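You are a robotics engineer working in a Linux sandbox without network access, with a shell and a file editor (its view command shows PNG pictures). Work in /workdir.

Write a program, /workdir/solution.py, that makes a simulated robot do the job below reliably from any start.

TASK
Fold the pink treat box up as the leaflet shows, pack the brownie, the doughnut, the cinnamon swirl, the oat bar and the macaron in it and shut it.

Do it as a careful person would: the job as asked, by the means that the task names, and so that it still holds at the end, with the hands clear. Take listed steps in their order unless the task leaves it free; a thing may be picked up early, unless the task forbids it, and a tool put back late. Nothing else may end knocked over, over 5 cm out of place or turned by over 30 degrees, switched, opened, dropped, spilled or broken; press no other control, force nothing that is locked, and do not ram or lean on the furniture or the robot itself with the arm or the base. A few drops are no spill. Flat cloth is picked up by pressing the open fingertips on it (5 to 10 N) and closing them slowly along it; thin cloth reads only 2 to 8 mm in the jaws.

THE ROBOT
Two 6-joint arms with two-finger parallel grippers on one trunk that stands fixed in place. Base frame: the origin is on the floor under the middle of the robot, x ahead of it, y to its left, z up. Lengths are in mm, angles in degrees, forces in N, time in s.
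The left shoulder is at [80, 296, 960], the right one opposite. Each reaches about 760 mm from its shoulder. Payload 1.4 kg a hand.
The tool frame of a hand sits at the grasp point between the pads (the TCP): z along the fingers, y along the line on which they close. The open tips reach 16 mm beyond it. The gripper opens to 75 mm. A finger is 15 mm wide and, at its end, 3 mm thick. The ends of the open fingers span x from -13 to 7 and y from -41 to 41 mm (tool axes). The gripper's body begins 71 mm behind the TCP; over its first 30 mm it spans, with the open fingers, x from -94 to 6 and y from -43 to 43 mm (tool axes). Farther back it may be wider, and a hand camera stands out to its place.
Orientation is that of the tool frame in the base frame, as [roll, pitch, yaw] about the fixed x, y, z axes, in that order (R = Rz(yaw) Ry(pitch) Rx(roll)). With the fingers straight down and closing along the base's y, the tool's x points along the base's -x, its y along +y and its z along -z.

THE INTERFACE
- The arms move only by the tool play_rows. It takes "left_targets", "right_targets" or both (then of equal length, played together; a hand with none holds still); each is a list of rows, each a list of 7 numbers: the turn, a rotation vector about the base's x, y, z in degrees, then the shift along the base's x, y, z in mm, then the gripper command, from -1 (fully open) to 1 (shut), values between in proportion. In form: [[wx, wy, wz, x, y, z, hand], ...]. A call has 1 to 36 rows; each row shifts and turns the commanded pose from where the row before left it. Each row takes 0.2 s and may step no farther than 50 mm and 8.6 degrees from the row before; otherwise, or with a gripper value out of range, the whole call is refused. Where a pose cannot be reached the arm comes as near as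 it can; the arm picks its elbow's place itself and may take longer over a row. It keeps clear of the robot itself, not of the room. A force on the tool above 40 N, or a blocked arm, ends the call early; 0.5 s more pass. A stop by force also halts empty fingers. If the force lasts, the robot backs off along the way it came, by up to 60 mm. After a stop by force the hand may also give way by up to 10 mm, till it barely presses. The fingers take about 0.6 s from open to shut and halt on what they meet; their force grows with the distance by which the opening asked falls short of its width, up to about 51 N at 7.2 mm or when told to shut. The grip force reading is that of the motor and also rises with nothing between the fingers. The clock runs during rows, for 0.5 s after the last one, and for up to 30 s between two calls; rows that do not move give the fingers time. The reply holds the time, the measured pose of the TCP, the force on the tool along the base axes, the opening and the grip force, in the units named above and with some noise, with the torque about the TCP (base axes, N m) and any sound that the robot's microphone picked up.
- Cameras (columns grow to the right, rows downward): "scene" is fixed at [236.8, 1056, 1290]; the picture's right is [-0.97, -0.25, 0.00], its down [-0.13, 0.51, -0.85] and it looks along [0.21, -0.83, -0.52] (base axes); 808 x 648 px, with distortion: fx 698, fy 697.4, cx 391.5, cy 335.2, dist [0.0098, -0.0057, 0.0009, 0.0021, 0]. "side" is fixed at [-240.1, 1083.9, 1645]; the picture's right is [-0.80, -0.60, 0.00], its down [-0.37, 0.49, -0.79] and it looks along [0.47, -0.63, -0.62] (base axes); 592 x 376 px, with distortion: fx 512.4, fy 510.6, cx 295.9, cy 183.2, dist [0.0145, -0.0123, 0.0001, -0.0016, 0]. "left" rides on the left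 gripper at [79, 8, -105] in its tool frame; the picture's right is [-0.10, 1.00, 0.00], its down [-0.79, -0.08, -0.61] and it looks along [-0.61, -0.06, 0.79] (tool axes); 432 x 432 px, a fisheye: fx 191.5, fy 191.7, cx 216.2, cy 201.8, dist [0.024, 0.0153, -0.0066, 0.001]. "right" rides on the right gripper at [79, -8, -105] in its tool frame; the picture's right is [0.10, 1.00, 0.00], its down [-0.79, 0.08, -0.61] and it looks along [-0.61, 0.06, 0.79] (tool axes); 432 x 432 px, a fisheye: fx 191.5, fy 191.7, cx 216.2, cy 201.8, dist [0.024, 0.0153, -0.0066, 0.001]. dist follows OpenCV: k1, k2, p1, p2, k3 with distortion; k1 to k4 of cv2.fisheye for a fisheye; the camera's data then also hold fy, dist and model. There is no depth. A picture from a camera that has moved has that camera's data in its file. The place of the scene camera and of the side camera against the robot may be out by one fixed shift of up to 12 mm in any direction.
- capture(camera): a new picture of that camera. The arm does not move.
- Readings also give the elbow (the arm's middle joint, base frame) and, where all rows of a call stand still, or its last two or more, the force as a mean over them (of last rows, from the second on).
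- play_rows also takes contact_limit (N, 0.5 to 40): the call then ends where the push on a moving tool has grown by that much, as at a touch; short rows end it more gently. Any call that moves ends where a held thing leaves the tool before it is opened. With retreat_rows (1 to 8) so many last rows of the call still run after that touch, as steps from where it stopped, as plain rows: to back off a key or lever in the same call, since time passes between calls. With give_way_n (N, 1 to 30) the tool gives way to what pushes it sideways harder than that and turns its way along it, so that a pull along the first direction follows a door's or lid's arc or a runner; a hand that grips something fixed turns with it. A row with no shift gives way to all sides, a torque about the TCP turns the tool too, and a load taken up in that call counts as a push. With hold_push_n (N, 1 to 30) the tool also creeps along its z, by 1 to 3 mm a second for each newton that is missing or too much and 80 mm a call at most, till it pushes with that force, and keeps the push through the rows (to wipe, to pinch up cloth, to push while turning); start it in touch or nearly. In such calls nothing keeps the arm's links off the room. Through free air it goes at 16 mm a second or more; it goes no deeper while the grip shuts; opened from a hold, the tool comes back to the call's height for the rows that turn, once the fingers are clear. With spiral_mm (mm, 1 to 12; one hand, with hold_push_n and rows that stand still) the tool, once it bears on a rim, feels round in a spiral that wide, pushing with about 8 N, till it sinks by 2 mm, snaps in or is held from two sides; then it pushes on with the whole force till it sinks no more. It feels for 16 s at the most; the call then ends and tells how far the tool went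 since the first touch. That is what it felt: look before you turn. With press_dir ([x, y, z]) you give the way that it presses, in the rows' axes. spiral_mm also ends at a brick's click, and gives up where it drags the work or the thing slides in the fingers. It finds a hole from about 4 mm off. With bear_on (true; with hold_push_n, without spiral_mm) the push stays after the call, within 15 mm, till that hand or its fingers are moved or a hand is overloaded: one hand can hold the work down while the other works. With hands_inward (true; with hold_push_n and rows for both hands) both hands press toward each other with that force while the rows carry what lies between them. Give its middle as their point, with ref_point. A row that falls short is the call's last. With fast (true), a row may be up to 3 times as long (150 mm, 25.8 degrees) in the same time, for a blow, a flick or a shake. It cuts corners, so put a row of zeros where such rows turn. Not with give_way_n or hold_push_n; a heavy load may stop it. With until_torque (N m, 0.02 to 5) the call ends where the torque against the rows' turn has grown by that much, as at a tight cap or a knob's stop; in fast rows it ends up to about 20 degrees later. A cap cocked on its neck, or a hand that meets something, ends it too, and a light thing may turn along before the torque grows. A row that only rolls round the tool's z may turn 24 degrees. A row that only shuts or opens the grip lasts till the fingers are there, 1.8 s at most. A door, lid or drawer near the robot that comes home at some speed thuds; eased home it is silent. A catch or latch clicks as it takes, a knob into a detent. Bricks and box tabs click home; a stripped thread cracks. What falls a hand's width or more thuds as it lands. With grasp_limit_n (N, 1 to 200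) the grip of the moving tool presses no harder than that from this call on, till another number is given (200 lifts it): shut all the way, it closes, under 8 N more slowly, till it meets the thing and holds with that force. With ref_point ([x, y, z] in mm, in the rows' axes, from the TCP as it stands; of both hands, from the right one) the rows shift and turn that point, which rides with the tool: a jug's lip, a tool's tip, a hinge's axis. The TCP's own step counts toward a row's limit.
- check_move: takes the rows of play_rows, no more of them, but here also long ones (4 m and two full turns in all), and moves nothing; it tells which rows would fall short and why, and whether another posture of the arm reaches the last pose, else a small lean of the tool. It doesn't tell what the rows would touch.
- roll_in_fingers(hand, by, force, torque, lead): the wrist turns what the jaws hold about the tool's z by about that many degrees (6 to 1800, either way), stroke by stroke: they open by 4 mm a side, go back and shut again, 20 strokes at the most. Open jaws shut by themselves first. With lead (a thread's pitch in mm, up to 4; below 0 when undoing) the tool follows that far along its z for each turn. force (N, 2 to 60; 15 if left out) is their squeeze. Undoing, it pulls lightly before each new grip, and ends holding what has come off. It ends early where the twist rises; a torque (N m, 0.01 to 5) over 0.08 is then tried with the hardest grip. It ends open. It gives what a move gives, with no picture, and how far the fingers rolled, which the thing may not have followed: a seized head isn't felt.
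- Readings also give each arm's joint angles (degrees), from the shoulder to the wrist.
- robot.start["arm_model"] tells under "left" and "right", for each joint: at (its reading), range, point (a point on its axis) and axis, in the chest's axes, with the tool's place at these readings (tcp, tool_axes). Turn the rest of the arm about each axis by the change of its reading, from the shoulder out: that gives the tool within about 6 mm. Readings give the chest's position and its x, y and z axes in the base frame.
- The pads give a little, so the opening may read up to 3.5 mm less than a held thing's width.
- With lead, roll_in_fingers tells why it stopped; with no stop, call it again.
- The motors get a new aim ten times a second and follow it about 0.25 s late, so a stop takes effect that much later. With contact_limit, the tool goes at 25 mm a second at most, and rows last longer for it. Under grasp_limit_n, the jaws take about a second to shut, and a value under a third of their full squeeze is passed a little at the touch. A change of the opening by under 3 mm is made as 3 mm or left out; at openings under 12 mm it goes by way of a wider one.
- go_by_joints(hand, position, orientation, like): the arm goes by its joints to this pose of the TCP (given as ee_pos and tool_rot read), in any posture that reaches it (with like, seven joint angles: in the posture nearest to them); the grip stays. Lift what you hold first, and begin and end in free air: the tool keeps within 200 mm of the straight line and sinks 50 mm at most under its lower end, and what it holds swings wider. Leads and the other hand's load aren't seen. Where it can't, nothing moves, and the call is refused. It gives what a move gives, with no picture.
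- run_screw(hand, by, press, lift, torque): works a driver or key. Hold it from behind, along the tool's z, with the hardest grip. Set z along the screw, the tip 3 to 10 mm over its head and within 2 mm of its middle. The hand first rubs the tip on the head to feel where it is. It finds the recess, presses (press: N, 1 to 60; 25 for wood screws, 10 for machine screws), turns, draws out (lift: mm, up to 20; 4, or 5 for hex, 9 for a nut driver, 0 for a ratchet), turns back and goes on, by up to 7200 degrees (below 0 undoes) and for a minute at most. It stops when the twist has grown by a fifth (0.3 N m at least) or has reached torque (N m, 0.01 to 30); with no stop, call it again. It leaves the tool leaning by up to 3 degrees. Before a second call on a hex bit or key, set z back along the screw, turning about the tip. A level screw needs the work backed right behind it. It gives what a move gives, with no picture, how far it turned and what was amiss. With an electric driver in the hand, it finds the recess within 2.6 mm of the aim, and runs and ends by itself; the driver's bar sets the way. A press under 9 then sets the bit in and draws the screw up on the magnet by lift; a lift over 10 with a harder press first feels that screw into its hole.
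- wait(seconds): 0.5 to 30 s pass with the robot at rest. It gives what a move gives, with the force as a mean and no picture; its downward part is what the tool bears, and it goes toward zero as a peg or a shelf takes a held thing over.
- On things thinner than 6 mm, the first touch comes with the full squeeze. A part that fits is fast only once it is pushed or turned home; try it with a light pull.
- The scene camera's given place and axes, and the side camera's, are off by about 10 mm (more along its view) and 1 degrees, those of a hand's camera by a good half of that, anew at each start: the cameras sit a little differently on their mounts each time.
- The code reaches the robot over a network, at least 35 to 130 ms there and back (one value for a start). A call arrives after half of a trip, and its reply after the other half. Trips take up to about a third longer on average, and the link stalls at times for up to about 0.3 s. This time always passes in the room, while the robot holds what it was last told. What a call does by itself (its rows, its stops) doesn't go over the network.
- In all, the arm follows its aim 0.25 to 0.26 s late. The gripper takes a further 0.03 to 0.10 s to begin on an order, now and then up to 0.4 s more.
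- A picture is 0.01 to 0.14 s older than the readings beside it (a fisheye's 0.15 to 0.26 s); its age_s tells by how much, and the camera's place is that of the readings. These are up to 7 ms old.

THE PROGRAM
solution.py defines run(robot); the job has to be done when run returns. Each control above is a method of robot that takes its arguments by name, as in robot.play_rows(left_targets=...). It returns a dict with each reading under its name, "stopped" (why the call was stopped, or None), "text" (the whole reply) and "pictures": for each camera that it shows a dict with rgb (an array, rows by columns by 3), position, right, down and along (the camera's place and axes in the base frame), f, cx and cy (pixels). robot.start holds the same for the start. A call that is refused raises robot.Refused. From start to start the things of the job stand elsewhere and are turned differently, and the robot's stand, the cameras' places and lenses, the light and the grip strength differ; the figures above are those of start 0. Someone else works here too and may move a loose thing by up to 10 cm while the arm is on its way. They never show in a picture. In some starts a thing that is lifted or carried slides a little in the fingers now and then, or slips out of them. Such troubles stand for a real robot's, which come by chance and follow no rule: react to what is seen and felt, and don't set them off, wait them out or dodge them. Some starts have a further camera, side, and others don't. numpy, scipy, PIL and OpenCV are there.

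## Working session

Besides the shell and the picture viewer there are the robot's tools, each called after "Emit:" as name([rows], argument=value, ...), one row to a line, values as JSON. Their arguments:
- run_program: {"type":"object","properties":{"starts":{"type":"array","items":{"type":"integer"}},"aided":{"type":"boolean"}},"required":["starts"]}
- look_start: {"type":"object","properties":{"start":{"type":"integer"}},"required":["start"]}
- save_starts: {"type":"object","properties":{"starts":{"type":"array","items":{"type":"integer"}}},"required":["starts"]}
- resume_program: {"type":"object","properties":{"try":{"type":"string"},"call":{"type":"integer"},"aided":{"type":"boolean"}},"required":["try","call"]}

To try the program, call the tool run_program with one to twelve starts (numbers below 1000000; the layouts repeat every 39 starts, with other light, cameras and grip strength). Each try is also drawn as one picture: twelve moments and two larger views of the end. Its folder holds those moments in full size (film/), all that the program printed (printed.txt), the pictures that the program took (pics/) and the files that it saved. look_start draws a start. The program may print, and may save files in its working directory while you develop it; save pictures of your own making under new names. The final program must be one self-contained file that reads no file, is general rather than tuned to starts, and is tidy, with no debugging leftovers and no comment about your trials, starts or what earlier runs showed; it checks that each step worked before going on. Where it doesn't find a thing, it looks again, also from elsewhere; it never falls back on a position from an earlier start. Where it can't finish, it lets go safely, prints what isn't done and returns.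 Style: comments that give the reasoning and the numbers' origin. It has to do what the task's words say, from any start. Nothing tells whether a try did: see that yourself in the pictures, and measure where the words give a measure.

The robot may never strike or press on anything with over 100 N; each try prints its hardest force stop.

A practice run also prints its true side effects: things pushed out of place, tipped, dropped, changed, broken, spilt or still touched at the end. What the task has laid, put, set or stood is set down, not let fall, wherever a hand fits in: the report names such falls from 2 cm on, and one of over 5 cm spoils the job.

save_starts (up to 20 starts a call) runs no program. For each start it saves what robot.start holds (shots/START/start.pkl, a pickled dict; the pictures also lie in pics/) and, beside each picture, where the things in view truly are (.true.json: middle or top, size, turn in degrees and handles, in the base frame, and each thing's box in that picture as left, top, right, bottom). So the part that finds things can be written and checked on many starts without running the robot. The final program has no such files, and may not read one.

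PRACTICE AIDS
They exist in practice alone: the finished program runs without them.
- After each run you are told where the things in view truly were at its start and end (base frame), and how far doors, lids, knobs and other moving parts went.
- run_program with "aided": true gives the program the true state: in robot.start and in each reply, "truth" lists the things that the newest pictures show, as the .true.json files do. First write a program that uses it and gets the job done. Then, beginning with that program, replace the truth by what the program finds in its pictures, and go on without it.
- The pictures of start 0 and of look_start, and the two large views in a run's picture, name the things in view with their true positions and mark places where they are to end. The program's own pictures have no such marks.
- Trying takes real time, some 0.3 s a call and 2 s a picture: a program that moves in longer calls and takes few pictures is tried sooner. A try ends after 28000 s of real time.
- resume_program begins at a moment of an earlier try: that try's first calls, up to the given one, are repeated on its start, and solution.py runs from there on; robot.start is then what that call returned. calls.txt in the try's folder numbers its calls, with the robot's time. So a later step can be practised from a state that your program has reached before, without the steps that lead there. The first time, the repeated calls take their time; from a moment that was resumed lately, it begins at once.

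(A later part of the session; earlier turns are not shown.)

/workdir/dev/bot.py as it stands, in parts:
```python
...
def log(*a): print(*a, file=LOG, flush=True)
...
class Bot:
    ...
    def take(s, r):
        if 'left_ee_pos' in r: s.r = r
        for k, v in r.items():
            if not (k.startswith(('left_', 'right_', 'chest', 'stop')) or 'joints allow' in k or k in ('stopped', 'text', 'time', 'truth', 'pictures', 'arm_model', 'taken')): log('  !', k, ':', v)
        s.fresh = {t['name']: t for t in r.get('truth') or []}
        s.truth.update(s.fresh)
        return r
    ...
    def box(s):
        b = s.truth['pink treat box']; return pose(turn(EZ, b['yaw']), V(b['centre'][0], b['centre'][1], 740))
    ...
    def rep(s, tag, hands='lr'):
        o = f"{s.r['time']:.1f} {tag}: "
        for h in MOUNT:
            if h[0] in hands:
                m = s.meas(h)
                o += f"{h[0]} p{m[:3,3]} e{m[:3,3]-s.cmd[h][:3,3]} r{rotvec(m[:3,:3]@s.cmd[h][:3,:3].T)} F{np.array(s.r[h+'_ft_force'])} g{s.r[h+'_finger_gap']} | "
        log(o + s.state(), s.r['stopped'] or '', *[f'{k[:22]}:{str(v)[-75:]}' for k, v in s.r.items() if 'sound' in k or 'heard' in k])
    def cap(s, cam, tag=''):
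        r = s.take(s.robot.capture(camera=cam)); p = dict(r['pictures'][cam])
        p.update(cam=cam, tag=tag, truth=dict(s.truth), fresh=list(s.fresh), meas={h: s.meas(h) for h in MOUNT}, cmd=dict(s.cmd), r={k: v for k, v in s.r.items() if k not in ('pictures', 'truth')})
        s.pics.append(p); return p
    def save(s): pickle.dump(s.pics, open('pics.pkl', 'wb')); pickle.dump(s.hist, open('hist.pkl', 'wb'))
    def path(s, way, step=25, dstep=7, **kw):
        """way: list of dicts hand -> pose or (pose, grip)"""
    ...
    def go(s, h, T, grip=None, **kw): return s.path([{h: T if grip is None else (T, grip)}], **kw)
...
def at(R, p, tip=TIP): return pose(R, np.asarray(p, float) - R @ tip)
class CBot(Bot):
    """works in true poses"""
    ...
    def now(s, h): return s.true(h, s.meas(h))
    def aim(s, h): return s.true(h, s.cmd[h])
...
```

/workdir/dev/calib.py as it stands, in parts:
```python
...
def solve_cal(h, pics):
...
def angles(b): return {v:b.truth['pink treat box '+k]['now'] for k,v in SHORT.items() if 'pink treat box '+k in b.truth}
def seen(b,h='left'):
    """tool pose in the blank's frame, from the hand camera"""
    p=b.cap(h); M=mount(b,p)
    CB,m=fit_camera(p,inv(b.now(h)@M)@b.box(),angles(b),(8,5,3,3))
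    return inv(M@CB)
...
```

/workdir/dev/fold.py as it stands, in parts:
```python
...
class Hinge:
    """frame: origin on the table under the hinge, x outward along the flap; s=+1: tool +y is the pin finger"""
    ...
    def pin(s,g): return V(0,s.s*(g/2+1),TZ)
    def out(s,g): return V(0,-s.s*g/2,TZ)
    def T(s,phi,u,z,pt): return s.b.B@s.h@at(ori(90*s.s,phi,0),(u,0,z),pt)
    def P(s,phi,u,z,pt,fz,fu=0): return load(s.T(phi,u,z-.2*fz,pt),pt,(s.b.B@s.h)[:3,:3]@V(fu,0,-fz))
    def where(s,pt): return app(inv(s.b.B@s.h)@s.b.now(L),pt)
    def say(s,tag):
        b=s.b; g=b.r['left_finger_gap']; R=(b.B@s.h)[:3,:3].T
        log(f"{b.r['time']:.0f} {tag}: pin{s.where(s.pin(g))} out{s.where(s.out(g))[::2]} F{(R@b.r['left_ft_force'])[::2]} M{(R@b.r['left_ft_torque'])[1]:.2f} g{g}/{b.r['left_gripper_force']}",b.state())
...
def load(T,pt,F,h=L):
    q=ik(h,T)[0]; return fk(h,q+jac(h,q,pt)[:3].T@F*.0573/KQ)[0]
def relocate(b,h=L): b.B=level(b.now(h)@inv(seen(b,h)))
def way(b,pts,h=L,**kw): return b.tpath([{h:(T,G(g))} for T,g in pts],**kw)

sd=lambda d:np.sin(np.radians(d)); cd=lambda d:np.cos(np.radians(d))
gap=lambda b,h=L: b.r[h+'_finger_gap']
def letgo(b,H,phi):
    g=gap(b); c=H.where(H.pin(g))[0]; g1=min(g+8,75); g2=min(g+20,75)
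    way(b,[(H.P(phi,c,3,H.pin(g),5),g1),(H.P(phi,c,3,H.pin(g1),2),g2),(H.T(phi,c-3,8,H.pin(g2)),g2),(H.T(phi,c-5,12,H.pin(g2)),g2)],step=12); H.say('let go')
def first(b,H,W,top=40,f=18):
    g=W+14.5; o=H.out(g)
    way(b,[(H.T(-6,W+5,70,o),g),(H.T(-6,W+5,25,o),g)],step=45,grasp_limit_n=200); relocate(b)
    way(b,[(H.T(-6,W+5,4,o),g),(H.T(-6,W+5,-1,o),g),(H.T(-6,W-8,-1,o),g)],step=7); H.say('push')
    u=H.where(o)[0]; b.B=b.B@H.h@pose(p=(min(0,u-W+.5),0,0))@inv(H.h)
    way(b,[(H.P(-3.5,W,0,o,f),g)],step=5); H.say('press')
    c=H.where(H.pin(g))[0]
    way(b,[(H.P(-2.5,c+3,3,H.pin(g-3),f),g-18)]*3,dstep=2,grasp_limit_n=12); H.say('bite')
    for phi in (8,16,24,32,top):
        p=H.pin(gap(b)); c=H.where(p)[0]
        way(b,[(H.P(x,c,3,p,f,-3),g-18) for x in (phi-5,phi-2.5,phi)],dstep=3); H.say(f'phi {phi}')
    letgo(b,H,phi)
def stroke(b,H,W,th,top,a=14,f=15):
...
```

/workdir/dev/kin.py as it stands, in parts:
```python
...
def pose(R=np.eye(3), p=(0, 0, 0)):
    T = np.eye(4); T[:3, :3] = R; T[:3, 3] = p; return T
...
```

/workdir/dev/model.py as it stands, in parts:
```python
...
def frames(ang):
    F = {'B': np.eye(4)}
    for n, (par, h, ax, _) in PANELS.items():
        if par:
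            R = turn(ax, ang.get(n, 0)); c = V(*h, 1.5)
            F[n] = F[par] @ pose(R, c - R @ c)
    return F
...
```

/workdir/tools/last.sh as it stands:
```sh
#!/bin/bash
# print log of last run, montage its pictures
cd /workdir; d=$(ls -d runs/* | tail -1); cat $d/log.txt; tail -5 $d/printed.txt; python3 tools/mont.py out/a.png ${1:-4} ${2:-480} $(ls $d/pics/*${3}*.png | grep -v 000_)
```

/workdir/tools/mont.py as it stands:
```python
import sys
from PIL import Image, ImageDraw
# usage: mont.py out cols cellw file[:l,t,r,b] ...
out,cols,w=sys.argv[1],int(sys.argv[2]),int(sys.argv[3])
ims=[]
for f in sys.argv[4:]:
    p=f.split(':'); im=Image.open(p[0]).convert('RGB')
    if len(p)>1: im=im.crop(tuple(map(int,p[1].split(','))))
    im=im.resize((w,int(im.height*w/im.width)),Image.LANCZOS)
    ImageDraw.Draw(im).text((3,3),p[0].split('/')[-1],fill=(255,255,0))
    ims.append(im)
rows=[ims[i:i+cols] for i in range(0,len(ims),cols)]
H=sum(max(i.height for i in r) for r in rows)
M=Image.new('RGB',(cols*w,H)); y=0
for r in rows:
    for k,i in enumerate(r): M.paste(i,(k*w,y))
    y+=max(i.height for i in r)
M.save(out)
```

```bash
cd /workdir && tools/last.sh 4 480
```

```text
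6 push: pin[-15.   -0.5   5. ] out[53.9 -0.1] F[5.2 1.1] M-0.09 g68.1/0.8 box 395,230,741,-2,t0 
7 press: pin[-15.7   0.3  -0.2] out[52.9 -4.2] F[ 0.7 18.8] M-0.67 g67.8/0.1 box 395,230,741,-2,t0 
9 bite: pin[-9.6 -0.4 -0.5] out[52.5 -3.1] F[-0.1 17.1] M0.50 g61.2/14.8 box 396,230,741,-2,t0 RS=0
10 phi 8: pin[-11.2  -1.3  -1. ] out[50.   7.6] F[ 0.5 18.2] M0.66 g60.8/12.2 box 396,230,741,-2,t0 RS=13
11 phi 16: pin[-11.4  -1.4  -0.8] out[47.2 16.2] F[ 1.5 20.2] M0.76 g60.0/7.5 box 396,230,741,-2,t0 RS=23
13 phi 24: pin[-9.2 -1.1 -0.7] out[36.4 19.7] F[-1.3 18.5] M0.40 g49.0/0.0 box 395,230,741,-2,t0 RS=8
14 phi 32: pin[-9.4 -0.9 -0.8] out[32.6 26.1] F[-2.6 19.4] M0.42 g48.9/0.1 box 395,230,741,-2,t0 RS=8
15 phi 42: pin[-9.4 -0.8 -0.3] out[27.2 33.6] F[ 0.5 12.8] M0.12 g48.9/0.2 box 395,230,741,-2,t0 RS=8
18 let go: pin[-13.   -0.1  11.8] out[38.3 58.6] F[ 1.3 -1.3] M-0.05 g68.5/0.1 box 394,231,742,-3,t0 RS=8
21 bite: pin[-14.1   0.9  -0. ] out[50.5  0. ] F[ 2.1 15.5] M0.54 g63.6/8.2 box 394,231,741,-3,t0 RS=9
23 phi 10: pin[-13.4  -0.5  -0.2] out[46.9 10.4] F[ 3.4 17.3] M0.58 g60.3/6.9 box 393,231,741,-3,t0 RS=21
25 phi 20: pin[-7.7  1.7  0.4] out[30.9 14.2] F[-0.   9.7] M0.19 g40.0/0.0 box 390,231,741,-3,t0 RS=8
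26 phi 30: pin[-2.7  0.7  1.2] out[9.6 7.9] F[-0.3  8.3] M-0.01 g13.0/0.0 box 393,231,741,-2,t0 RS=8
28 phi 40: pin[-1.9  1.4  0. ] out[-1.1  0.6] F[2.9 6.3] M-0.04 g0.0/41.8 box 394,231,741,-2,t0 RS=8
30 let go: pin[-5.8  0.  12. ] out[ 9.9 25.4] F[ 1.6 -2.3] M-0.05 g19.6/0.1 box 391,231,742,-3,t0 RS=7
33 bite: pin[-13.1  -0.2  -0.1] out[48.2 -0.3] F[ 1.3 14.9] M0.44 g60.3/8.5 box 392,230,741,-3,t0 RS=9
35 phi 10: pin[-8.6  0.   0.4] out[42.5  9.5] F[ 1.3 13.3] M0.29 g50.9/14.9 box 388,231,741,-3,t0 RS=14
36 phi 20: pin[-6.8 -0.2  0.6] out[39.3 17.6] F[ 0.4 17.8] M0.54 g48.1/7.6 box 387,231,741,-3,t0 RS=23
38 phi 30: pin[-7.  -0.   0.8] out[35.3 25.7] F[-2.9 20.8] M0.67 g48.1/7.7 box 387,231,741,-3,t0 RS=33
39 phi 40: pin[-7.5 -0.2  1.3] out[29.8 33.2] F[-5.9 20.8] M0.60 g48.1/6.8 box 387,231,741,-3,t0 RS=44
40 phi 42: pin[-6.8 -0.6  1.2] out[29.3 34.4] F[-6.7 20.7] M0.61 g48.1/7.2 box 388,231,741,-3,t0 RS=45
42 let go: pin[-10.8  -0.9  11.2] out[39.9 57.3] F[ 1.3 -1.7] M-0.05 g67.6/0.1 box 386,232,742,-3,t0 RS=17
46 bite: pin[-11.7   0.2  -0.1] out[43.3 -0.4] F[ 0.8 15. ] M0.50 g54.0/0.1 box 387,231,741,-3,t0 RS=17
47 phi 10: pin[-10.   -0.3  -0. ] out[39.6  8.9] F[ 1.7 16.5] M0.49 g49.4/8.6 box 386,232,741,-3,t0 RS=28
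48 phi 20: pin[-10.1  -0.1  -0. ] out[36.8 17.4] F[-0.1 17.6] M0.51 g49.0/6.4 box 386,232,741,-3,t0 RS=39
50 phi 30: pin[-9.6 -0.3  0.6] out[32.3 25.1] F[-2.  17.1] M0.53 g47.5/21.5 box 387,232,741,-3,t0 RS=49
51 phi 40: pin[-9.7 -0.5  0.9] out[27.2 32.4] F[-1.7 13.1] M0.35 g47.5/11.9 box 387,232,741,-3,t0 RS=59
52 phi 42: pin[-9.9 -0.3  0.8] out[25.8 33.6] F[-2.6 14.3] M0.36 g47.5/11.3 box 387,232,741,-3,t0 RS=61
54 let go: pin[-14.3   0.   11.4] out[36.3 57.1] F[ 1.7 -1. ] M-0.00 g67.2/0.2 box 386,232,742,-3,t0 RS=28
61 push: pin[-21.9  -0.2   6. ] out[45.9 -0.7] F[1.4 1.5] M0.00 g67.2/0.4 box 394,232,742,-2,t0 RS=28
62 press: pin[-14.1  -1.1   1.5] out[53.8 -2.6] F[ 0.6 25.6] M-0.89 g67.0/0.0 box 394,233,742,-2,t0 RS=28
64 bite: pin[-4.6 -0.3 -1. ] out[55.8 -3.1] F[ 2.6 25.9] M0.41 g59.5/9.8 box 394,233,741,-2,t0 
65 phi 8: pin[-4.2 -0.5  0.2] out[48.   6.8] F[ 0.7 16.4] M0.44 g51.6/0.0 box 395,233,741,-2,t0 RS=28
66 phi 16: pin[-4.7 -1.7  0.6] out[45.7 15. ] F[ 1.1 17.6] M0.39 g51.4/0.0 box 395,233,741,-2,t0 RS=28
68 phi 24: pin[-4.7 -1.5  0.6] out[43.1 21.9] F[ 0.5 16.1] M0.35 g51.3/0.1 box 395,233,741,-2,t0 RS=28
69 phi 32: pin[-4.5 -1.8  1.1] out[39.6 28.9] F[-0.5 17.6] M0.32 g51.1/0.1 box 395,233,741,-2,t0 RS=28
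70 phi 38: pin[-4.4 -0.9  1.2] out[36.4 33.6] F[ 0.2 14.4] M0.24 g51.1/0.0 box 395,233,741,-2,t0 RS=28
72 let go: pin[-8.9  0.6 11.3] out[47.7 55.2] F[-0.8 -0.5] M-0.00 g70.6/0.1 box 395,233,742,-2,t0 RS=28
```

```bash
cd /workdir
tail -22 runs/020_start1/calls.txt | cut -c1-100; cat > solution.py <<'E'
import sys; sys.path.insert(0,'/workdir/dev')
from fold import *
def run(robot):
    b=CBot(robot,CAL[1]); b.cap('scene'); b.B=b.box(); H=Hinge(b,0,(96.5,0),1); n='RS'
    def up():
        g=max(gap(b),50); way(b,[(H.T(10,-15,35,H.pin(g)),g)]); relocate(b)
    up(); stroke(b,H,53.5,angles(b)[n],55,a=8)
    for lean in (0,20,40,60):
        up(); th=angles(b)[n]; a=max(10,10-53*cd(th)); g=min(74,a+max(0,53*cd(th))+8)
        way(b,[(H.T(0,-a,8,H.pin(g)),g),(H.P(0,-a,3,H.pin(g),10),g)],step=8)
        way(b,[(H.P(0,-a*k/g,3,H.pin(k),10),k) for k in np.linspace(g,0,12)],grasp_limit_n=200); H.say('clamp')
        way(b,[(H.T(x,0,1.5,V(0,0,TZ+1.5)),0) for x in np.linspace(0,lean,6)]); H.say(f'lean {lean}')
        way(b,[(H.T(lean,0,1.5,V(0,0,TZ+1.5)),10)]*3+[(H.T(lean,0,1.5,V(0,0,TZ+70)),10)]); H.say('free')
        way(b,[(H.T(0,-25,70,H.pin(70)),70)]); H.say('free'); b.cap('left'); H.say('free')
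        way(b,[(H.T(0,-25,20,H.pin(70)),70)])
    for t in (5,30,30): b.take(robot.wait(seconds=t)); H.say('wait')
    b.save()
E
```

```text
25 45.6 s play_rows
26 46.8 s play_rows
27 48.2 s play_rows
28 49.6 s play_rows
29 51.0 s play_rows
30 52.4 s play_rows
31 54.4 s play_rows
32 56.4 s play_rows
33 56.5 s capture
34 58.7 s play_rows
35 58.8 s capture
36 60.9 s play_rows
37 62.1 s play_rows
38 63.5 s play_rows
39 65.2 s play_rows
40 66.5 s play_rows
41 67.7 s play_rows
42 68.9 s play_rows
43 70.1 s play_rows
44 71.8 s play_rows
45 73.6 s play_rows
46 73.7 s capture
```

Emit:
resume_program(try="020_start1", call=33, aided=true)

```text
start 1: the program ran to its end; ended at 196 s after 50 calls; force stops 0; side effects: treat box on the floor; picture: runs/021_start1/film.png
truly, at the start (base frame, mm): pink treat box middle [395.0, 230.0, 741.0], turned -2.0 degrees; brownie middle [275.0, -77.0, 766.0], turned -86.0 degrees; pink treat box inside top [395.0, 232.0, 743.0], turned -2.0 degrees; doughnut middle [359.0, -76.0, 763.0], turned -90.0 degrees; cinnamon swirl middle [445.0, -76.0, 763.0], turned -50.0 degrees; oat bar middle [299.0, -180.0, 763.0], turned -3.0 degrees; macaron middle [419.0, -179.0, 764.0], turned -90.0 degrees; pink treat box front wall middle [391.0, 124.0, 741.0], turned to -0.0 degrees (shut 90.0, open 0.0); pink treat box wall top middle [390.0, 95.0, 741.0], turned to -0.0 degrees (shut 90.0, open 0.0); pink treat box left front ear middle [268.0, 130.0, 741.0], turned to -0.0 degrees (shut 90.0, open 0.0); pink treat box left side middle [272.0, 235.0, 741.0], turned to 0.0 degrees (shut 90.0, open 0.0); pink treat box inner wall middle [389.0, 65.0, 741.0], turned to -0.0 degrees (shut 90.0, open 0.0); pink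 treat box right front ear middle [514.0, 120.0, 741.0], turned to -0.0 degrees (shut 90.0, open 0.0); pink treat box right side middle [518.0, 225.0, 741.0], turned to 0.0 degrees (shut 90.0, open 0.0); pink treat box back wall middle [400.0, 336.0, 741.0], turned to -0.0 degrees (shut 90.0, open 0.0); pink treat box left back ear middle [277.0, 340.0, 741.0], turned to 0.0 degrees (shut 90.0, open 0.0)
truly, at the end (base frame, mm): pink treat box middle [-62.0, 556.0, 17.0], turned -132.0 degrees; brownie middle [275.0, -77.0, 766.0], turned -86.0 degrees; doughnut middle [359.0, -76.0, 763.0], turned -90.0 degrees; cinnamon swirl middle [445.0, -76.0, 763.0], turned -50.0 degrees; oat bar middle [299.0, -180.0, 763.0], turned -3.0 degrees; macaron middle [419.0, -179.0, 764.0], turned -90.0 degrees; box leaflet middle [706.0, 138.0, 873.0], turned -81.0 degrees; serving board middle [358.0, -132.0, 746.0], turned -90.0 degrees
truly, parts that move: pink treat box front wall turns from 90 (shut) to 0 (open) degrees: -0 at the start, -0.2 to 0.8 on the way, 0 at the end; pink treat box wall top turns from 90 (shut) to 0 (open) degrees: -0 at the start, -0 to 0.1 on the way, 0 at the end; pink treat box left front ear turns from 90 (shut) to 0 (open) degrees: -0 at the start, -0 to -0 on the way, -0 at the end; pink treat box left side turns from 90 (shut) to 0 (open) degrees: 0 at the start, 0 to 0.7 on the way, 0.6 at the end; pink treat box inner wall turns from 90 (shut) to 0 (open) degrees: -0 at the start, -0 to 0.1 on the way, 0 at the end; pink treat box right front ear turns from 90 (shut) to 0 (open) degrees: -0 at the start, -0.3 to -0 on the way, -0.3 at the end; pink treat box right side turns from 90 (shut) to 0 (open) degrees: 0 at the start, 0 to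 116.7 on the way, 16.2 at the end; pink treat box back wall turns from 90 (shut) to 0 (open) degrees: -0 at the start, -1 to 0.1 on the way, -0 at the end
```

```bash
cd /workdir && tools/last.sh 5 380
```

```text
60 bite: pin[-8.9  0.5 -0.4] out[44.5 -0.8] F[ 2.9 16.4] M0.47 g52.4/8.8 box 386,232,741,-3,t0 RS=29
62 phi 10: pin[-6.2  0.9 -0.2] out[40.  8.] F[ 1.3 16.7] M0.43 g45.9/7.1 box 384,232,741,-3,t0 RS=41
64 phi 20: pin[-5.2  0.4 -0.2] out[37.2 15.2] F[-0.8 19.1] M0.48 g44.1/14.4 box 384,232,741,-3,t0 RS=51
66 phi 30: pin[-5.   0.5 -0.1] out[33.6 22.3] F[-3.2 20.8] M0.52 g43.6/12.5 box 384,232,741,-3,t0 RS=61
67 phi 40: pin[-5.2  0.5  0.2] out[28.6 28.7] F[-5.  18.3] M0.46 g43.2/8.9 box 384,232,741,-3,t0 RS=72
68 phi 50: pin[-5.6  0.3  0.6] out[22.4 34.3] F[-4.8 16.8] M0.37 g42.8/6.8 box 384,232,741,-3,t0 RS=82
70 phi 55: pin[-5.1  0.3  2.8] out[17.9 36.7] F[-2.5 14.3] M0.23 g40.0/8.7 box 385,232,741,-3,t0 RS=89
72 let go: pin[-9.1 -0.4 11.6] out[25.9 61.3] F[ 1.1 -1.7] M-0.00 g59.8/0.0 box 383,232,742,-4,t0 RS=45
79 clamp: pin[-2.8 -1.3  0.6] out[1.6 0.6] F[ 3.  10.9] M0.22 g3.4/5.7 box 383,232,741,-3,t0 RS=86
81 lean 0: pin[-3.6 -2.2  3. ] out[-0.5  3. ] F[-1.6 -0.3] M0.10 g2.1/58.0 box 381,231,742,-3,t0 RS=89
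83 free: pin[-8.7 -1.5 68.7] out[ 2.5 68.6] F[-0.1 -1.6] M0.01 g10.2/0.7 box 380,232,782,-3,t16 RS=63 BW=-1
84 free: pin[-25.5  -1.6  70.2] out[45.5 70.1] F[-2.8  0.3] M0.02 g70.0/0.1 box 372,232,742,-4,t0 FW=1 RS=48
84 free: pin[-25.5  -1.6  70.2] out[45.5 70.1] F[-2.8  0.3] M0.02 g70.0/0.1 box 372,232,742,-4,t0 FW=1 RS=48
91 clamp: pin[-3.8 -0.2  0.3] out[-0.7  0.2] F[-1.6 10.2] M0.14 g2.1/57.5 box 372,232,741,-4,t0 FW=0 RS=89
93 lean 20: pin[-8.  -2.7  3.6] out[-4.5  4.8] F[ 5.5 10.8] M2.29 g2.7/58.2 box 367,230,742,-3,t1 LS=1 RS=104
97 free: pin[-30.4  -1.5  63.8] out[-20.4  67.4] F[ 1.8 -0.3] M0.04 g9.6/0.9 box 348,232,778,-3,t15 LS=1 RS=85 BW=-1
98 free: pin[-26.9  -1.3  69.7] out[43.9 69.3] F[-3.8  0.2] M-0.05 g69.8/0.1 box 342,232,742,-4,t0 RS=56
98 free: pin[-26.9  -1.3  69.7] out[43.9 69.3] F[-3.8  0.2] M-0.05 g69.8/0.1 box 342,232,742,-4,t0 RS=56
106 clamp: pin[-3.5  0.6  0.5] out[-0.4  0.5] F[ 1.5 13.3] M0.10 g2.1/57.8 box 342,232,741,-4,t0 LS=1 RS=89
STOP stopped in row 11 (left hand): the arm was blocked; the commanded pose is now th
109 lean 40: pin[-7.8 -2.4  2.3] out[0.6 9.1] F[-0.3 14.7] M2.72 g9.8/58.6 box 337,229,741,-4,t0 LS=1 RS=117
111 free: pin[-48.4   0.2  50. ] out[-40.5  56.7] F[ 1.  -1.2] M0.02 g9.4/1.1 box 300,233,766,-4,t13 LS=1 RS=106
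113 free: pin[-24.1   0.2  69.7] out[46.9 70. ] F[-2.5  0.6] M-0.06 g70.0/0.1 box 296,233,742,-4,t0 RS=64
113 free: pin[-24.1   0.2  69.7] out[46.9 70. ] F[-2.5  0.6] M-0.06 g70.0/0.1 box 296,233,742,-4,t0 RS=64
121 clamp: pin[ 0.9  2.5 -2. ] out[ 1.9 -2. ] F[1.2 5.7] M-0.00 g0.0/44.8 box 219,251,742,-8,t0 RS=44
UNREACH left [  -1.3   68.5  167.7 -116.1   -5.6  -86.7] -28.069723262078938
  ! left hand out of reach, approached as far as the arm can : row 10 (row 10: joint 4 at its end (1 is at the shoulder); short by 2.0 mm and 3.0 degrees)
STOP 
124 lean 60: pin[1.3 0.2 5.2] out[2. 6.] F[-0.9 -0.1] M0.01 g0.0/45.0 box 192,257,742,-9,t0 RS=22
UNREACH left [  -1.3   68.5  167.7 -116.1   -5.6  -86.7] -28.069723262078938
UNREACH left [  -1.3   68.5  167.7 -116.1   -5.6  -86.7] -28.069723262078938
UNREACH left [  -1.3   68.5  167.7 -116.1   -5.6  -86.7] -28.069723262078938
UNREACH left [   2.5   91.   181.3 -151.9   -8.9  -84.8] -63.91599603963485
  ! left hand out of reach, approached as far as the arm can : row 1 (row 1: joint 4 at its end (1 is at the shoulder); short by 5.0 mm and 4.0 degrees)
STOP 
125 free: pin[-0.6 -0.4  1.4] out[ 6.1 10. ] F[0.5 2.5] M0.02 g9.9/0.1 box 188,258,742,-9,t0 RS=16
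  ! heard : thud, thud
128 free: pin[-28.    0.7  68.3] out[43.  67.2] F[-1.  -0.1] M-0.04 g70.0/0.0 box -63,554,26,-132,t173 
128 free: pin[-28.    0.7  68.3] out[43.  67.2] F[-1.  -0.1] M-0.04 g70.0/0.0 box -62,556,19,-133,t175 
134 wait: pin[-28.8   0.3  19. ] out[42.2 17.5] F[-0.5  0.3] M0.02 g70.0/0.0 box -62,556,17,-132,t174 
165 wait: pin[-29.2  -0.   18.5] out[41.8 17. ] F[ 0.2 -0.1] M0.01 g70.0/0.2 box -62,556,17,-132,t174 
196 wait: pin[-29.2   0.   18.3] out[41.8 16.8] F[-0.2  0.1] M0.02 g70.0/0.1 box -62,556,17,-132,t174 
```

```bash
cd /workdir
cat > solution.py <<'E'
import sys; sys.path.insert(0,'/workdir/dev')
from fold import *
def run(robot):
    b=CBot(robot,CAL[1]); b.cap('scene'); b.B=b.box(); H=Hinge(b,0,(96.5,0),1); n='RS'
    way(b,[(H.T(0,-15,15,H.pin(70)),70)])
    for leans,hold in (((0,),0),((0,),0),((0,),30),((-30,-20,-10,0,4,8,12),0),((12,16,20,24,28,32),0)):
        relocate(b); a=8; g=60
        way(b,[(H.T(0,-a,8,H.pin(g)),g),(H.P(0,-a,3,H.pin(g),10),g)],step=8)
        if angles(b)[n]<35:
            way(b,[(H.P(0,-a,3,H.pin(50),14),46)]*3+[(H.P(x,-a+3,3,H.pin(46),14),43) for x in range(0,55,6)]); H.say('stroke'); letgo(b,H,54)
            way(b,[(H.T(0,-15,15,H.pin(70)),70)]); continue
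        way(b,[(H.P(0,-a*k/g,3,H.pin(k),10),k) for k in np.linspace(g,0,8)],grasp_limit_n=200); H.say('clamp')
        c=H.where(V(0,0,TZ+1.5))
        for x in leans: way(b,[(H.T(x,c[0],2.5,V(0,0,TZ+1.5)),0)]); H.say(f'lean {x}')
        if hold: b.take(robot.wait(seconds=hold)); H.say('held')
        way(b,[(H.T(0,c[0],2.5,V(0,0,TZ+1.5)),0)]); H.say('back')
        way(b,[(H.T(0,c[0]-3-k/6,5,H.pin(k)),k) for k in (20,45,70)]); H.say('free')
        b.take(robot.wait(seconds=1)); H.say('1s'); b.take(robot.wait(seconds=5)); H.say('6s')
    b.save()
E
```

```text
(no output)
```

Emit:
resume_program(try="020_start1", call=33, aided=true)

```text
start 1: the program ran to its end; ended at 124 s after 44 calls; force stops 2, the hardest at 40 N; side effects: none; picture: runs/022_start1/film.png
truly, at the start (base frame, mm): pink treat box middle [395.0, 230.0, 741.0], turned -2.0 degrees; brownie middle [275.0, -77.0, 766.0], turned -86.0 degrees; pink treat box inside top [395.0, 232.0, 743.0], turned -2.0 degrees; doughnut middle [359.0, -76.0, 763.0], turned -90.0 degrees; cinnamon swirl middle [445.0, -76.0, 763.0], turned -50.0 degrees; oat bar middle [299.0, -180.0, 763.0], turned -3.0 degrees; macaron middle [419.0, -179.0, 764.0], turned -90.0 degrees; pink treat box front wall middle [391.0, 124.0, 741.0], turned to -0.0 degrees (shut 90.0, open 0.0); pink treat box wall top middle [390.0, 95.0, 741.0], turned to -0.0 degrees (shut 90.0, open 0.0); pink treat box left front ear middle [268.0, 130.0, 741.0], turned to -0.0 degrees (shut 90.0, open 0.0); pink treat box left side middle [272.0, 235.0, 741.0], turned to 0.0 degrees (shut 90.0, open 0.0); pink treat box inner wall middle [389.0, 65.0, 741.0], turned to -0.0 degrees (shut 90.0, open 0.0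); pink treat box right front ear middle [514.0, 120.0, 741.0], turned to -0.0 degrees (shut 90.0, open 0.0); pink treat box right side middle [518.0, 225.0, 741.0], turned to 0.0 degrees (shut 90.0, open 0.0); pink treat box back wall middle [400.0, 336.0, 741.0], turned to -0.0 degrees (shut 90.0, open 0.0); pink treat box left back ear middle [277.0, 340.0, 741.0], turned to 0.0 degrees (shut 90.0, open 0.0)
truly, at the end (base frame, mm): pink treat box middle [361.0, 226.0, 742.0], turned -5.0 degrees; brownie middle [275.0, -77.0, 766.0], turned -86.0 degrees; pink treat box inside top [361.0, 227.0, 743.0], turned -5.0 degrees; doughnut middle [359.0, -76.0, 763.0], turned -90.0 degrees; cinnamon swirl middle [445.0, -76.0, 763.0], turned -50.0 degrees; oat bar middle [299.0, -180.0, 763.0], turned -3.0 degrees; macaron middle [419.0, -179.0, 764.0], turned -90.0 degrees; pink treat box right side middle [469.0, 217.0, 766.0], turned to 64.2 degrees (shut 90.0, open 0.0); pink treat box right back ear middle [477.0, 322.0, 765.0], turned to -0.0 degrees (shut 90.0, open 0.0); pink treat box right front ear middle [460.0, 112.0, 765.0], turned to -0.0 degrees (shut 90.0, open 0.0); pink treat box back wall middle [369.0, 331.0, 742.0], turned to -0.0 degrees (shut 90.0, open 0.0); pink treat box front wall middle [353.0, 120.0, 742.0], turned to 0.2 degrees (shut 90.0, open 0.0); pink treat box wall top middle [350.0, 90.0, 742.0], turned to -0.0 degrees (shut 90.0, open 0.0); pink treat box right lid wing middle [490.0, 426.0, 742.0], turned to 0.0 degrees (shut 90.0, open 0.0); pink treat box inner wall middle [348.0, 61.0, 742.0], turned to -0.0 degrees (shut 90.0, open 0.0); pink treat box lid middle [377.0, 431.0, 741.0], turned to 0.0 degrees (shut 90.0,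 open 0.0)
truly, parts that move: pink treat box front wall turns from 90 (shut) to 0 (open) degrees: -0 at the start, -0 to 0.2 on the way, 0.2 at the end; pink treat box wall top turns from 90 (shut) to 0 (open) degrees: -0 at the start, -0 to -0 on the way, -0 at the end; pink treat box left front ear turns from 90 (shut) to 0 (open) degrees: -0 at the start, -0 to -0 on the way, -0 at the end; pink treat box left side turns from 90 (shut) to 0 (open) degrees: 0 at the start, 0 to 1.1 on the way, 1.1 at the end; pink treat box inner wall turns from 90 (shut) to 0 (open) degrees: -0 at the start, -0 to -0 on the way, -0 at the end; pink treat box right front ear turns from 90 (shut) to 0 (open) degrees: -0 at the start, -0 to -0 on the way, -0 at the end; pink treat box right side turns from 90 (shut) to 0 (open) degrees: 0 at the start, 0 to 115.7 on the way, 64.2 at the end; pink treat box back wall turns from 90 (shut) to 0 (open) degrees: -0 at the start, -0 to 0.3 on the way, -0 at the end
```

```bash
cd /workdir && tools/last.sh 5 380 | sed 's/pin\[.*out[^F]*//'
```

```text
STOP stopped in row 10 (left hand): the force on the tool passed its limit at 40 N (t
62 stroke: F[-1.9  1.7] M0.12 g44.4/2.6 box 383,232,741,-3,t0 RS=56
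64 let go: F[ 0.6 -2.3] M-0.04 g64.0/0.0 box 385,231,742,-4,t0 RS=28
STOP stopped in row 10 (left hand): the force on the tool passed its limit at 40 N (t
70 stroke: F[-2.6  3.7] M0.15 g45.8/1.0 box 381,230,741,-4,t0 RS=47
73 let go: F[ 0.6 -1.6] M-0.01 g65.4/0.2 box 382,229,742,-4,t0 RS=29
79 stroke: F[1.8 8.5] M0.10 g43.0/3.8 box 380,229,741,-4,t0 RS=86
81 let go: F[ 0.6 -2. ] M-0.06 g63.4/0.0 box 378,229,742,-5,t0 RS=40
87 clamp: F[ 3.4 16.1] M0.42 g2.2/46.4 box 377,229,741,-5,t0 RS=89
UNREACH left [ -4.4  89.3  13.8 106.9  -0.2 -90.3] -18.944518345856807
  ! left hand out of reach, approached as far as the arm can : row 5 (row 5: joint 4 at its end (1 is at the shoulder); short by 2.0 mm and 5.0 degrees)
STOP 
89 lean -30: F[-1.5  4.5] M0.04 g2.1/47.1 box 368,230,741,-4,t0 RS=65
89 lean -20: F[4.6 3.9] M0.10 g2.1/46.7 box 368,230,741,-4,t0 RS=67
90 lean -10: F[4.  2.3] M0.14 g2.1/47.0 box 368,230,741,-4,t0 RS=77
91 lean 0: F[2. 5.] M0.18 g2.1/46.8 box 368,230,741,-4,t0 RS=87
92 lean 4: F[2.5 6.3] M0.45 g2.2/47.2 box 368,230,741,-4,t0 RS=91
93 lean 8: F[1.7 8.4] M0.57 g2.2/47.4 box 368,230,741,-4,t0 RS=94
94 lean 12: F[ 0.8 10.3] M0.74 g2.2/47.6 box 368,230,741,-4,t0 RS=98
95 back: F[-4.6  1.8] M0.09 g2.1/47.5 box 370,229,741,-4,t0 RS=88
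96 free: F[-1.6  1. ] M-0.01 g70.3/0.2 box 364,229,742,-5,t0 RS=52
98 1s: F[-2.7  1.5] M0.00 g70.3/0.1 box 364,229,742,-5,t0 RS=52
104 6s: F[-2.2  0.9] M-0.03 g70.3/0.0 box 364,229,742,-5,t0 RS=52
107 clamp: F[ 1.8 17.4] M0.24 g1.9/57.8 box 364,229,741,-4,t0 RS=89
108 lean 12: F[3.3 4.9] M0.77 g2.2/57.9 box 361,226,741,-4,t0 RS=99
109 lean 16: F[3.2 6.8] M1.11 g2.4/58.2 box 361,226,741,-4,t0 RS=102
110 lean 20: F[ 4.1 11.9] M1.78 g2.5/57.9 box 360,226,741,-4,t0 RS=105
STOP stopped in row 1 (left hand): the arm was blocked; the commanded pose is now the
111 lean 24: F[3.  7.8] M1.69 g2.7/58.2 box 360,226,743,-4,t1 LS=1 RS=108
STOP stopped in row 1 (left hand): the arm was blocked; the commanded pose is now the
113 lean 28: F[ 2.1 10.7] M1.97 g2.7/57.9 box 360,226,743,-4,t1 LS=1 RS=112
STOP stopped in row 1 (left hand): the arm was blocked; the commanded pose is now the
114 lean 32: F[ 2.5 11.4] M2.38 g3.0/58.3 box 360,226,743,-4,t1 LS=1 RS=116
116 back: F[-1.7 -0.2] M0.04 g1.9/58.1 box 362,226,742,-4,t0 LS=1 RS=90
117 free: F[-2.2  1. ] M-0.01 g70.3/0.0 box 361,226,742,-5,t0 RS=64
118 1s: F[-2.4  0. ] M-0.02 g70.3/0.1 box 361,226,742,-5,t0 RS=64
124 6s: F[-1.8  0.8] M0.02 g70.3/0.1 box 361,226,742,-5,t0 RS=64
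```

```bash
cd /workdir
tail -3 runs/022_start1/calls.txt; cat > solution.py <<'E'
import sys; sys.path.insert(0,'/workdir/dev')
from fold import *
def run(robot):
    b=CBot(robot,CAL[1]); b.cap('scene'); b.B=b.box(); H=Hinge(b,0,(96.5,0),1); n='RS'
    for leans,hold in (((20,30,40),0),((30,40),20),((40,50,60,66),0)):
        relocate(b); pt=V(0,0,TZ+20)
        way(b,[(H.T(0,0,1.5,pt),75)]+[(H.T(0,0,1.5,pt),0)]*4,grasp_limit_n=25); H.say('clamp')
        c=H.where(pt)
        for x in leans: way(b,[(H.T(y,c[0],1.5,pt),0) for y in (x-5,x)],dstep=4); H.say(f'lean {x}')
        b.cap('scene')
        if hold: b.take(robot.wait(seconds=hold)); H.say('held')
        way(b,[(H.T(y,c[0],2,pt),0) for y in np.linspace(x,0,8)]); H.say('back')
        way(b,[(H.T(0,c[0],2,pt),70)]*3); H.say('free')
        b.take(robot.wait(seconds=5)); H.say('6s')
    b.save()
E
```

```text
75 116.8 s play_rows
76 118.4 s wait
77 124.0 s wait
```

Emit:
resume_program(try="022_start1", call=77, aided=true)

```text
start 1: the program ran to its end; ended at 207 s after 29 calls; force stops 2, the hardest at 40 N; side effects: none; picture: runs/023_start1/film.png
truly, at the start (base frame, mm): pink treat box middle [395.0, 230.0, 741.0], turned -2.0 degrees; brownie middle [275.0, -77.0, 766.0], turned -86.0 degrees; pink treat box inside top [395.0, 232.0, 743.0], turned -2.0 degrees; doughnut middle [359.0, -76.0, 763.0], turned -90.0 degrees; cinnamon swirl middle [445.0, -76.0, 763.0], turned -50.0 degrees; oat bar middle [299.0, -180.0, 763.0], turned -3.0 degrees; macaron middle [419.0, -179.0, 764.0], turned -90.0 degrees; pink treat box front wall middle [391.0, 124.0, 741.0], turned to -0.0 degrees (shut 90.0, open 0.0); pink treat box wall top middle [390.0, 95.0, 741.0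], turned to -0.0 degrees (shut 90.0, open 0.0); pink treat box left front ear middle [268.0, 130.0, 741.0], turned to -0.0 degrees (shut 90.0, open 0.0); pink treat box left side middle [272.0, 235.0, 741.0], turned to 0.0 degrees (shut 90.0, open 0.0); pink treat box inner wall middle [389.0, 65.0, 741.0], turned to -0.0 degrees (shut 90.0, open 0.0); pink treat box right front ear middle [514.0, 120.0, 741.0], turned to -0.0 degrees (shut 90.0, open 0.0); pink treat box right side middle [518.0, 225.0, 741.0], turned to 0.0 degrees (shut 90.0, open 0.0); pink treat box back wall middle [400.0, 336.0, 741.0], turned to -0.0 degrees (shut 90.0, open 0.0); pink treat box left back ear middle [277.0, 340.0, 741.0], turned to 0.0 degrees (shut 90.0, open 0.0)
truly, at the end (base frame, mm): pink treat box middle [349.0, 219.0, 742.0], turned -4.0 degrees; brownie middle [275.0, -77.0, 766.0], turned -86.0 degrees; pink treat box inside top [349.0, 221.0, 743.0], turned -4.0 degrees; doughnut middle [359.0, -76.0, 763.0], turned -90.0 degrees; cinnamon swirl middle [445.0, -76.0, 763.0], turned -50.0 degrees; oat bar middle [299.0, -180.0, 763.0], turned -3.0 degrees; macaron middle [419.0, -179.0, 764.0], turned -90.0 degrees; pink treat box right side middle [450.0, 212.0, 768.0], turned to 81.1 degrees (shut 90.0, open 0.0); pink treat box right back ear middle [460.0, 316.0, 767.0], turned to -5.9 degrees (shut 90.0, open 0.0); pink treat box right front ear middle [445.0, 107.0, 767.0], turned to -5.7 degrees (shut 90.0, open 0.0); pink treat box back wall middle [356.0, 324.0, 742.0], turned to -0.0 degrees (shut 90.0, open 0.0); pink treat box front wall middle [342.0, 113.0, 742.0], turned to 0.4 degrees (shut 90.0, open 0.0); pink treat box wall top middle [340.0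, 83.0, 742.0], turned to 0.1 degrees (shut 90.0, open 0.0); pink treat box inner wall middle [338.0, 54.0, 742.0], turned to 0.1 degrees (shut 90.0, open 0.0); pink treat box right lid wing middle [476.0, 420.0, 742.0], turned to 0.0 degrees (shut 90.0, open 0.0); pink treat box left side middle [226.0, 227.0, 742.0], turned to 0.8 degrees (shut 90.0, open 0.0)
truly, parts that move: pink treat box front wall turns from 90 (shut) to 0 (open) degrees: -0 at the start, -0 to 0.4 on the way, 0.4 at the end; pink treat box wall top turns from 90 (shut) to 0 (open) degrees: -0 at the start, -0 to 0.1 on the way, 0.1 at the end; pink treat box left front ear turns from 90 (shut) to 0 (open) degrees: -0 at the start, -0 to -0 on the way, -0 at the end; pink treat box left side turns from 90 (shut) to 0 (open) degrees: 0 at the start, 0 to 1.1 on the way, 0.8 at the end; pink treat box inner wall turns from 90 (shut) to 0 (open) degrees: -0 at the start, -0 to 0.1 on the way, 0.1 at the end; pink treat box right front ear turns from 90 (shut) to 0 (open) degrees: -0 at the start, -19 to -0 on the way, -5.7 at the end; pink treat box right side turns from 90 (shut) to 0 (open) degrees: 0 at the start, 0 to 144.9 on the way, 81.1 at the end; pink treat box back wall turns from 90 (shut) to 0 (open) degrees: -0 at the start, -1 to 0.3 on the way, -0 at the end
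```

```bash
cd /workdir && tools/last.sh 3 640 scene | sed 's/pin\[.*out[^F]*//'
```

```text
130 clamp: F[-1.9  1.5] M0.06 g2.4/25.1 box 355,225,742,-4,t0 LS=1 RS=88
132 lean 20: F[1.4 1.4] M0.12 g2.4/25.2 box 355,225,742,-4,t0 LS=1 RS=109
134 lean 30: F[-0.8  4.3] M0.11 g2.4/25.0 box 356,224,741,-4,t0 LS=1 RS=119
135 lean 40: F[1.2 2.2] M0.10 g2.4/25.3 box 355,224,742,-4,t0 LS=1 RS=129
137 back: F[-3.1  0.9] M0.02 g2.4/25.6 box 355,223,742,-4,t0 LS=1 RS=90 BW=-0
139 free: F[-0.1  0.2] M-0.02 g70.0/0.0 box 355,223,742,-4,t0 LS=1 RS=71
145 6s: F[-0.7  0.1] M0.00 g70.0/0.0 box 355,223,742,-4,t0 LS=1 RS=71
150 clamp: F[-0.1  0.1] M0.07 g2.4/26.0 box 350,223,742,-4,t0 LS=1 RS=89
152 lean 30: F[0.9 2.3] M0.11 g2.4/25.9 box 350,222,742,-4,t0 LS=1 RS=119
154 lean 40: F[0.  2.9] M0.12 g2.4/26.4 box 350,222,742,-4,t0 LS=1 RS=129
174 held: F[-0.   3.2] M0.14 g2.4/26.1 box 350,222,741,-4,t0 LS=1 RS=129
176 back: F[-2.9 -0.1] M-0.01 g2.4/26.0 box 349,221,742,-4,t0 LS=1 RS=90 BW=-0
178 free: F[-0.6  0.9] M-0.01 g69.6/0.1 box 349,221,742,-4,t0 LS=1 RS=77
184 6s: F[0.3 0.4] M0.02 g69.6/0.0 box 349,221,742,-4,t0 LS=1 RS=77
189 clamp: F[2.5 0.7] M0.04 g2.4/24.2 box 348,221,742,-4,t0 LS=1 RS=90
192 lean 40: F[-0.2  2.2] M0.14 g2.4/24.1 box 346,220,742,-4,t0 LS=1 RS=129
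193 lean 50: F[-0.4  5. ] M0.32 g2.5/25.0 box 347,220,741,-4,t0 RFE=-3 RBE=-3 LS=1 RS=138
UNREACH left [ -8.   53.3 159.9 -93.1   3.8 -92.2] -5.1441844439129625
195 lean 60: F[-1.1  4.6] M0.48 g3.4/23.2 box 347,219,741,-4,t0 RFE=-16 RBE=-16 LS=1 RS=144
UNREACH left [ -8.   55.2 159.8 -95.9   3.9 -92.2] -7.936582461105999
UNREACH left [  -8.2   64.5  158.7 -109.1    4.2  -91.9] -21.05984953950609
196 lean 66: F[-2.9  1.2] M0.34 g3.1/22.0 box 348,218,741,-4,t0 RFE=-19 RBE=-19 LS=1 RS=145
UNREACH left [  -8.2   64.3  158.7 -109.     4.2  -91.9] -20.974332837022246
200 back: F[-2.8  0.1] M-0.01 g2.5/21.2 box 349,219,746,-4,t2 RFE=-6 RBE=-6 LS=1 RS=81 BW=-1
202 free: F[0.7 0.2] M0.01 g69.8/0.0 box 349,219,742,-4,t0 RFE=-6 RBE=-6 LS=1 RS=81
207 6s: F[ 0.9 -0.5] M0.02 g69.8/0.0 box 349,219,742,-4,t0 RFE=-6 RBE=-6 LS=1 RS=81
```

```bash
cd /workdir
cat >> dev/calib.py <<'E'
def calibrate(robot):
    b=Bot(robot); C=pose(p=b.box()[:3,3])
    for yaw,lean,tw,p in [(0,0,0,(-20,30,150)),(80,0,0,(0,-40,110)),(80,30,0,(40,40,80)),(0,30,90,(0,120,80)),(0,30,-90,(0,-50,80)),(-80,25,180,(-20,60,90)),(-90,25,0,(60,80,80)),(-90,0,0,(0,20,50))]:
        b.go('left',C@at(ori(yaw,lean,tw),p),step=40); b.take(robot.wait(seconds=.5)); b.cap('left')
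    b.go('left',at(ori(0),(330,420,950)),step=40); home=b.cmd['right']
    for yaw,lean,tw,p in [(50,0,0,(-40,-230,130)),(110,0,0,(0,-220,110)),(60,25,60,(0,-120,110)),(100,25,0,(30,-190,90)),(10,25,130,(-70,-130,90)),(60,35,60,(-40,-40,40))]:
        b.go('right',C@at(ori(yaw,lean,tw),p),step=40); b.take(robot.wait(seconds=.5)); b.cap('right')
    b.go('right',home,step=40); cal={}
    for h in MOUNT:
        cal[h],e,s=solve_cal(h,[p for p in b.pics if p['cam']==h]); log(h,cal[h].round(2).tolist(),np.abs(e).max(0))
    b.__class__=CBot; b.off=cal
    return b
E
python3 - <<'E'
s=open('dev/fold.py').read()
s=s[:s.index('def first')]+'''
def hinge(b,az,p,phis,W=53):
    Hs=[Hinge(b,az,p,s) for s in (1,-1)]
    m=[min(ik(L,H.T(f,u,z,V(0,0,TZ)))[1] for f,u,z in phis) for H in Hs]; log('margins',np.array(m))
    return Hs[int(np.argmax(m))]
def travel(b,T,g,h=L,z=860):
    """up, across by the joints, down"""
    A=b.aim(h); up=lambda T: pose(p=(0,0,max(0,z-T[2,3])))@T
    q0,q1=ik(h,up(A))[0],ik(h,up(T))[0]; n=int(np.abs(q1-q0).max()/7.5)+1
    way(b,[(up(A),gap(b,h))]+[(fk(h,q0+(q1-q0)*k/n)[0],g) for k in range(1,n+1)]+[(T,g)],h,step=45,dstep=8.4,grasp_limit_n=200)
def first(b,H,W,top=45,f=20):
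    g=W+12; o=H.out(g)
    travel(b,H.T(-6,W+5,25,o),g,z=830); relocate(b)
    way(b,[(H.T(-6,W+5,4,o),g),(H.T(-6,W+5,-.7,o),g),(H.T(-6,W-6,-.7,o),g)],step=6); H.say('push')
    u=H.where(o)[0]; b.B=b.B@H.h@pose(p=(min(0,u-W+.5),0,0))@inv(H.h)
    way(b,[(H.P(-3.5,W-1,0,o,f*k,-3),g) for k in (.3,.7,1)],step=6); H.say('press')
    c=H.where(H.pin(g))[0]
    way(b,[(H.P(-2.5,c+3,3,H.pin(g-3),f,-3),g-20)]*3,dstep=2,grasp_limit_n=16); H.say('bite')
    last=-2.5
    for phi in (2,12,22,33,top):
        p=H.pin(gap(b)); c=H.where(p)[0]
        way(b,[(H.P(x,c,3,p,f*(1-max(0,x-25)/50),-3),g-20) for x in np.linspace(last,phi,5)[1:]],dstep=4); H.say(f'phi {phi}'); last=phi
    letgo(b,H,phi)
def pinch(b,H,W,th,phi=0):
    """lever-close on a flap that rests at th"""
    z=5; g=W*cd(th)+12; d=W*sd(th)+1.5-z
    way(b,[(H.T(phi,W*cd(th)+6,z+12,H.out(g)),g)],step=30); relocate(b)
    way(b,[(H.T(phi,W*cd(th)+6,z,H.out(g)),g)]+[(H.T(phi,W*cd(th)+6,z,H.out(g)),0)]*3,grasp_limit_n=25); H.say('nip')
    for t in (th+10,th+25,65,90):
        k=(d*cd(t-phi)+3)/sd(t-phi)
        way(b,[(H.T(phi,W*cd(t)+1.5,W*sd(t)+1.5-d-3,H.out(k)),0)],step=8); H.say(f'rise {t:.0f}')
    return d+3
def overfold(b,H,W,d,top,hold):
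    pt=V(0,0,TZ+W-d); c=H.where(pt)[0]
    way(b,[(H.T(x,c,1.5,pt),0) for x in np.linspace(0,top-90,9)]); H.say('over')
    if hold: b.take(b.robot.wait(seconds=hold))
    way(b,[(H.T(x,c,2,pt),0) for x in np.linspace(top-90,-5,8)]+[(H.T(-5,c,2,pt),40)]*2,dstep=8.4); H.say('free')
def side(b,n):
    sg=1 if n=='RS' else -1
    H=hinge(b,90-90*sg,(96.5*sg,0),[(-6,25,25),(45,15,22),(47,-25,25)])
    for i in range(3):
        first(b,H,53.5)
        if angles(b)[n]>13: break
    d=pinch(b,H,53.5,angles(b)[n]); overfold(b,H,53.5,d,137,8)
def ear(b,n,top=140,f=3):
    sx=1 if n[0]=='R' else -1; sy=1 if n[1]=='B' else -1; A=angles(b)
    def T(e,s,up=0):
        F=frames({**A,n:e})[n]; R=np.c_[V(0,s,0),np.cross(V(-sx,0,0),V(0,s,0)),V(-sx,0,0)]
        return b.B@F@at(R,(sx*(148.5-22+up),sy*(75.7+33),1.5),V(-3,0,TZ))
    m=[min(ik(L,T(e,s))[1] for e in np.linspace(0,top,12)) for s in (1,-1)]; s=(1,-1)[int(np.argmax(m))]; log(n,np.array(m))
    travel(b,T(A.get(n,0),s,35),30,z=830); relocate(b); A=angles(b)
    way(b,[(T(A[n],s),30)]+[(T(A[n],s),0)]*2,grasp_limit_n=20); b.rep('grip','l')
    for e in (30,80,top):
        way(b,[(load(T(x,s),V(0,0,0),V(0,0,-f)),0) for x in np.linspace(angles(b)[n],e,8)],dstep=8.4); b.rep(f'ear {e}','l')
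    way(b,[(T(x,s),0) for x in np.linspace(top,80,9)]+[(T(80,s),30)]*2+[(T(80,s,35),30)],dstep=8.4); b.rep('free','l')
'''
open('dev/fold.py','w').write(s)
E
cat > solution.py <<'E'
import sys; sys.path.insert(0,'/workdir/dev')
import fold
from fold import *
def run(robot):
    b=calibrate(robot); b.B=b.box()
    travel(b,b.B@at(ori(0),(0,0,25)),0); relocate(b); way(b,[(b.B@at(ori(0),(0,0,z)),0) for z in (8,4,1,-1)])
    S=seen(b); log('tip',S[2,3]-3,b.r['left_ft_force'],(inv(b.B)@b.now(L))[2,3]-3); fold.TZ=S[2,3]-3+.2
    side(b,'RS'); side(b,'LS'); b.cap('scene')
    b.save()
E
```

```text
(no output)
```

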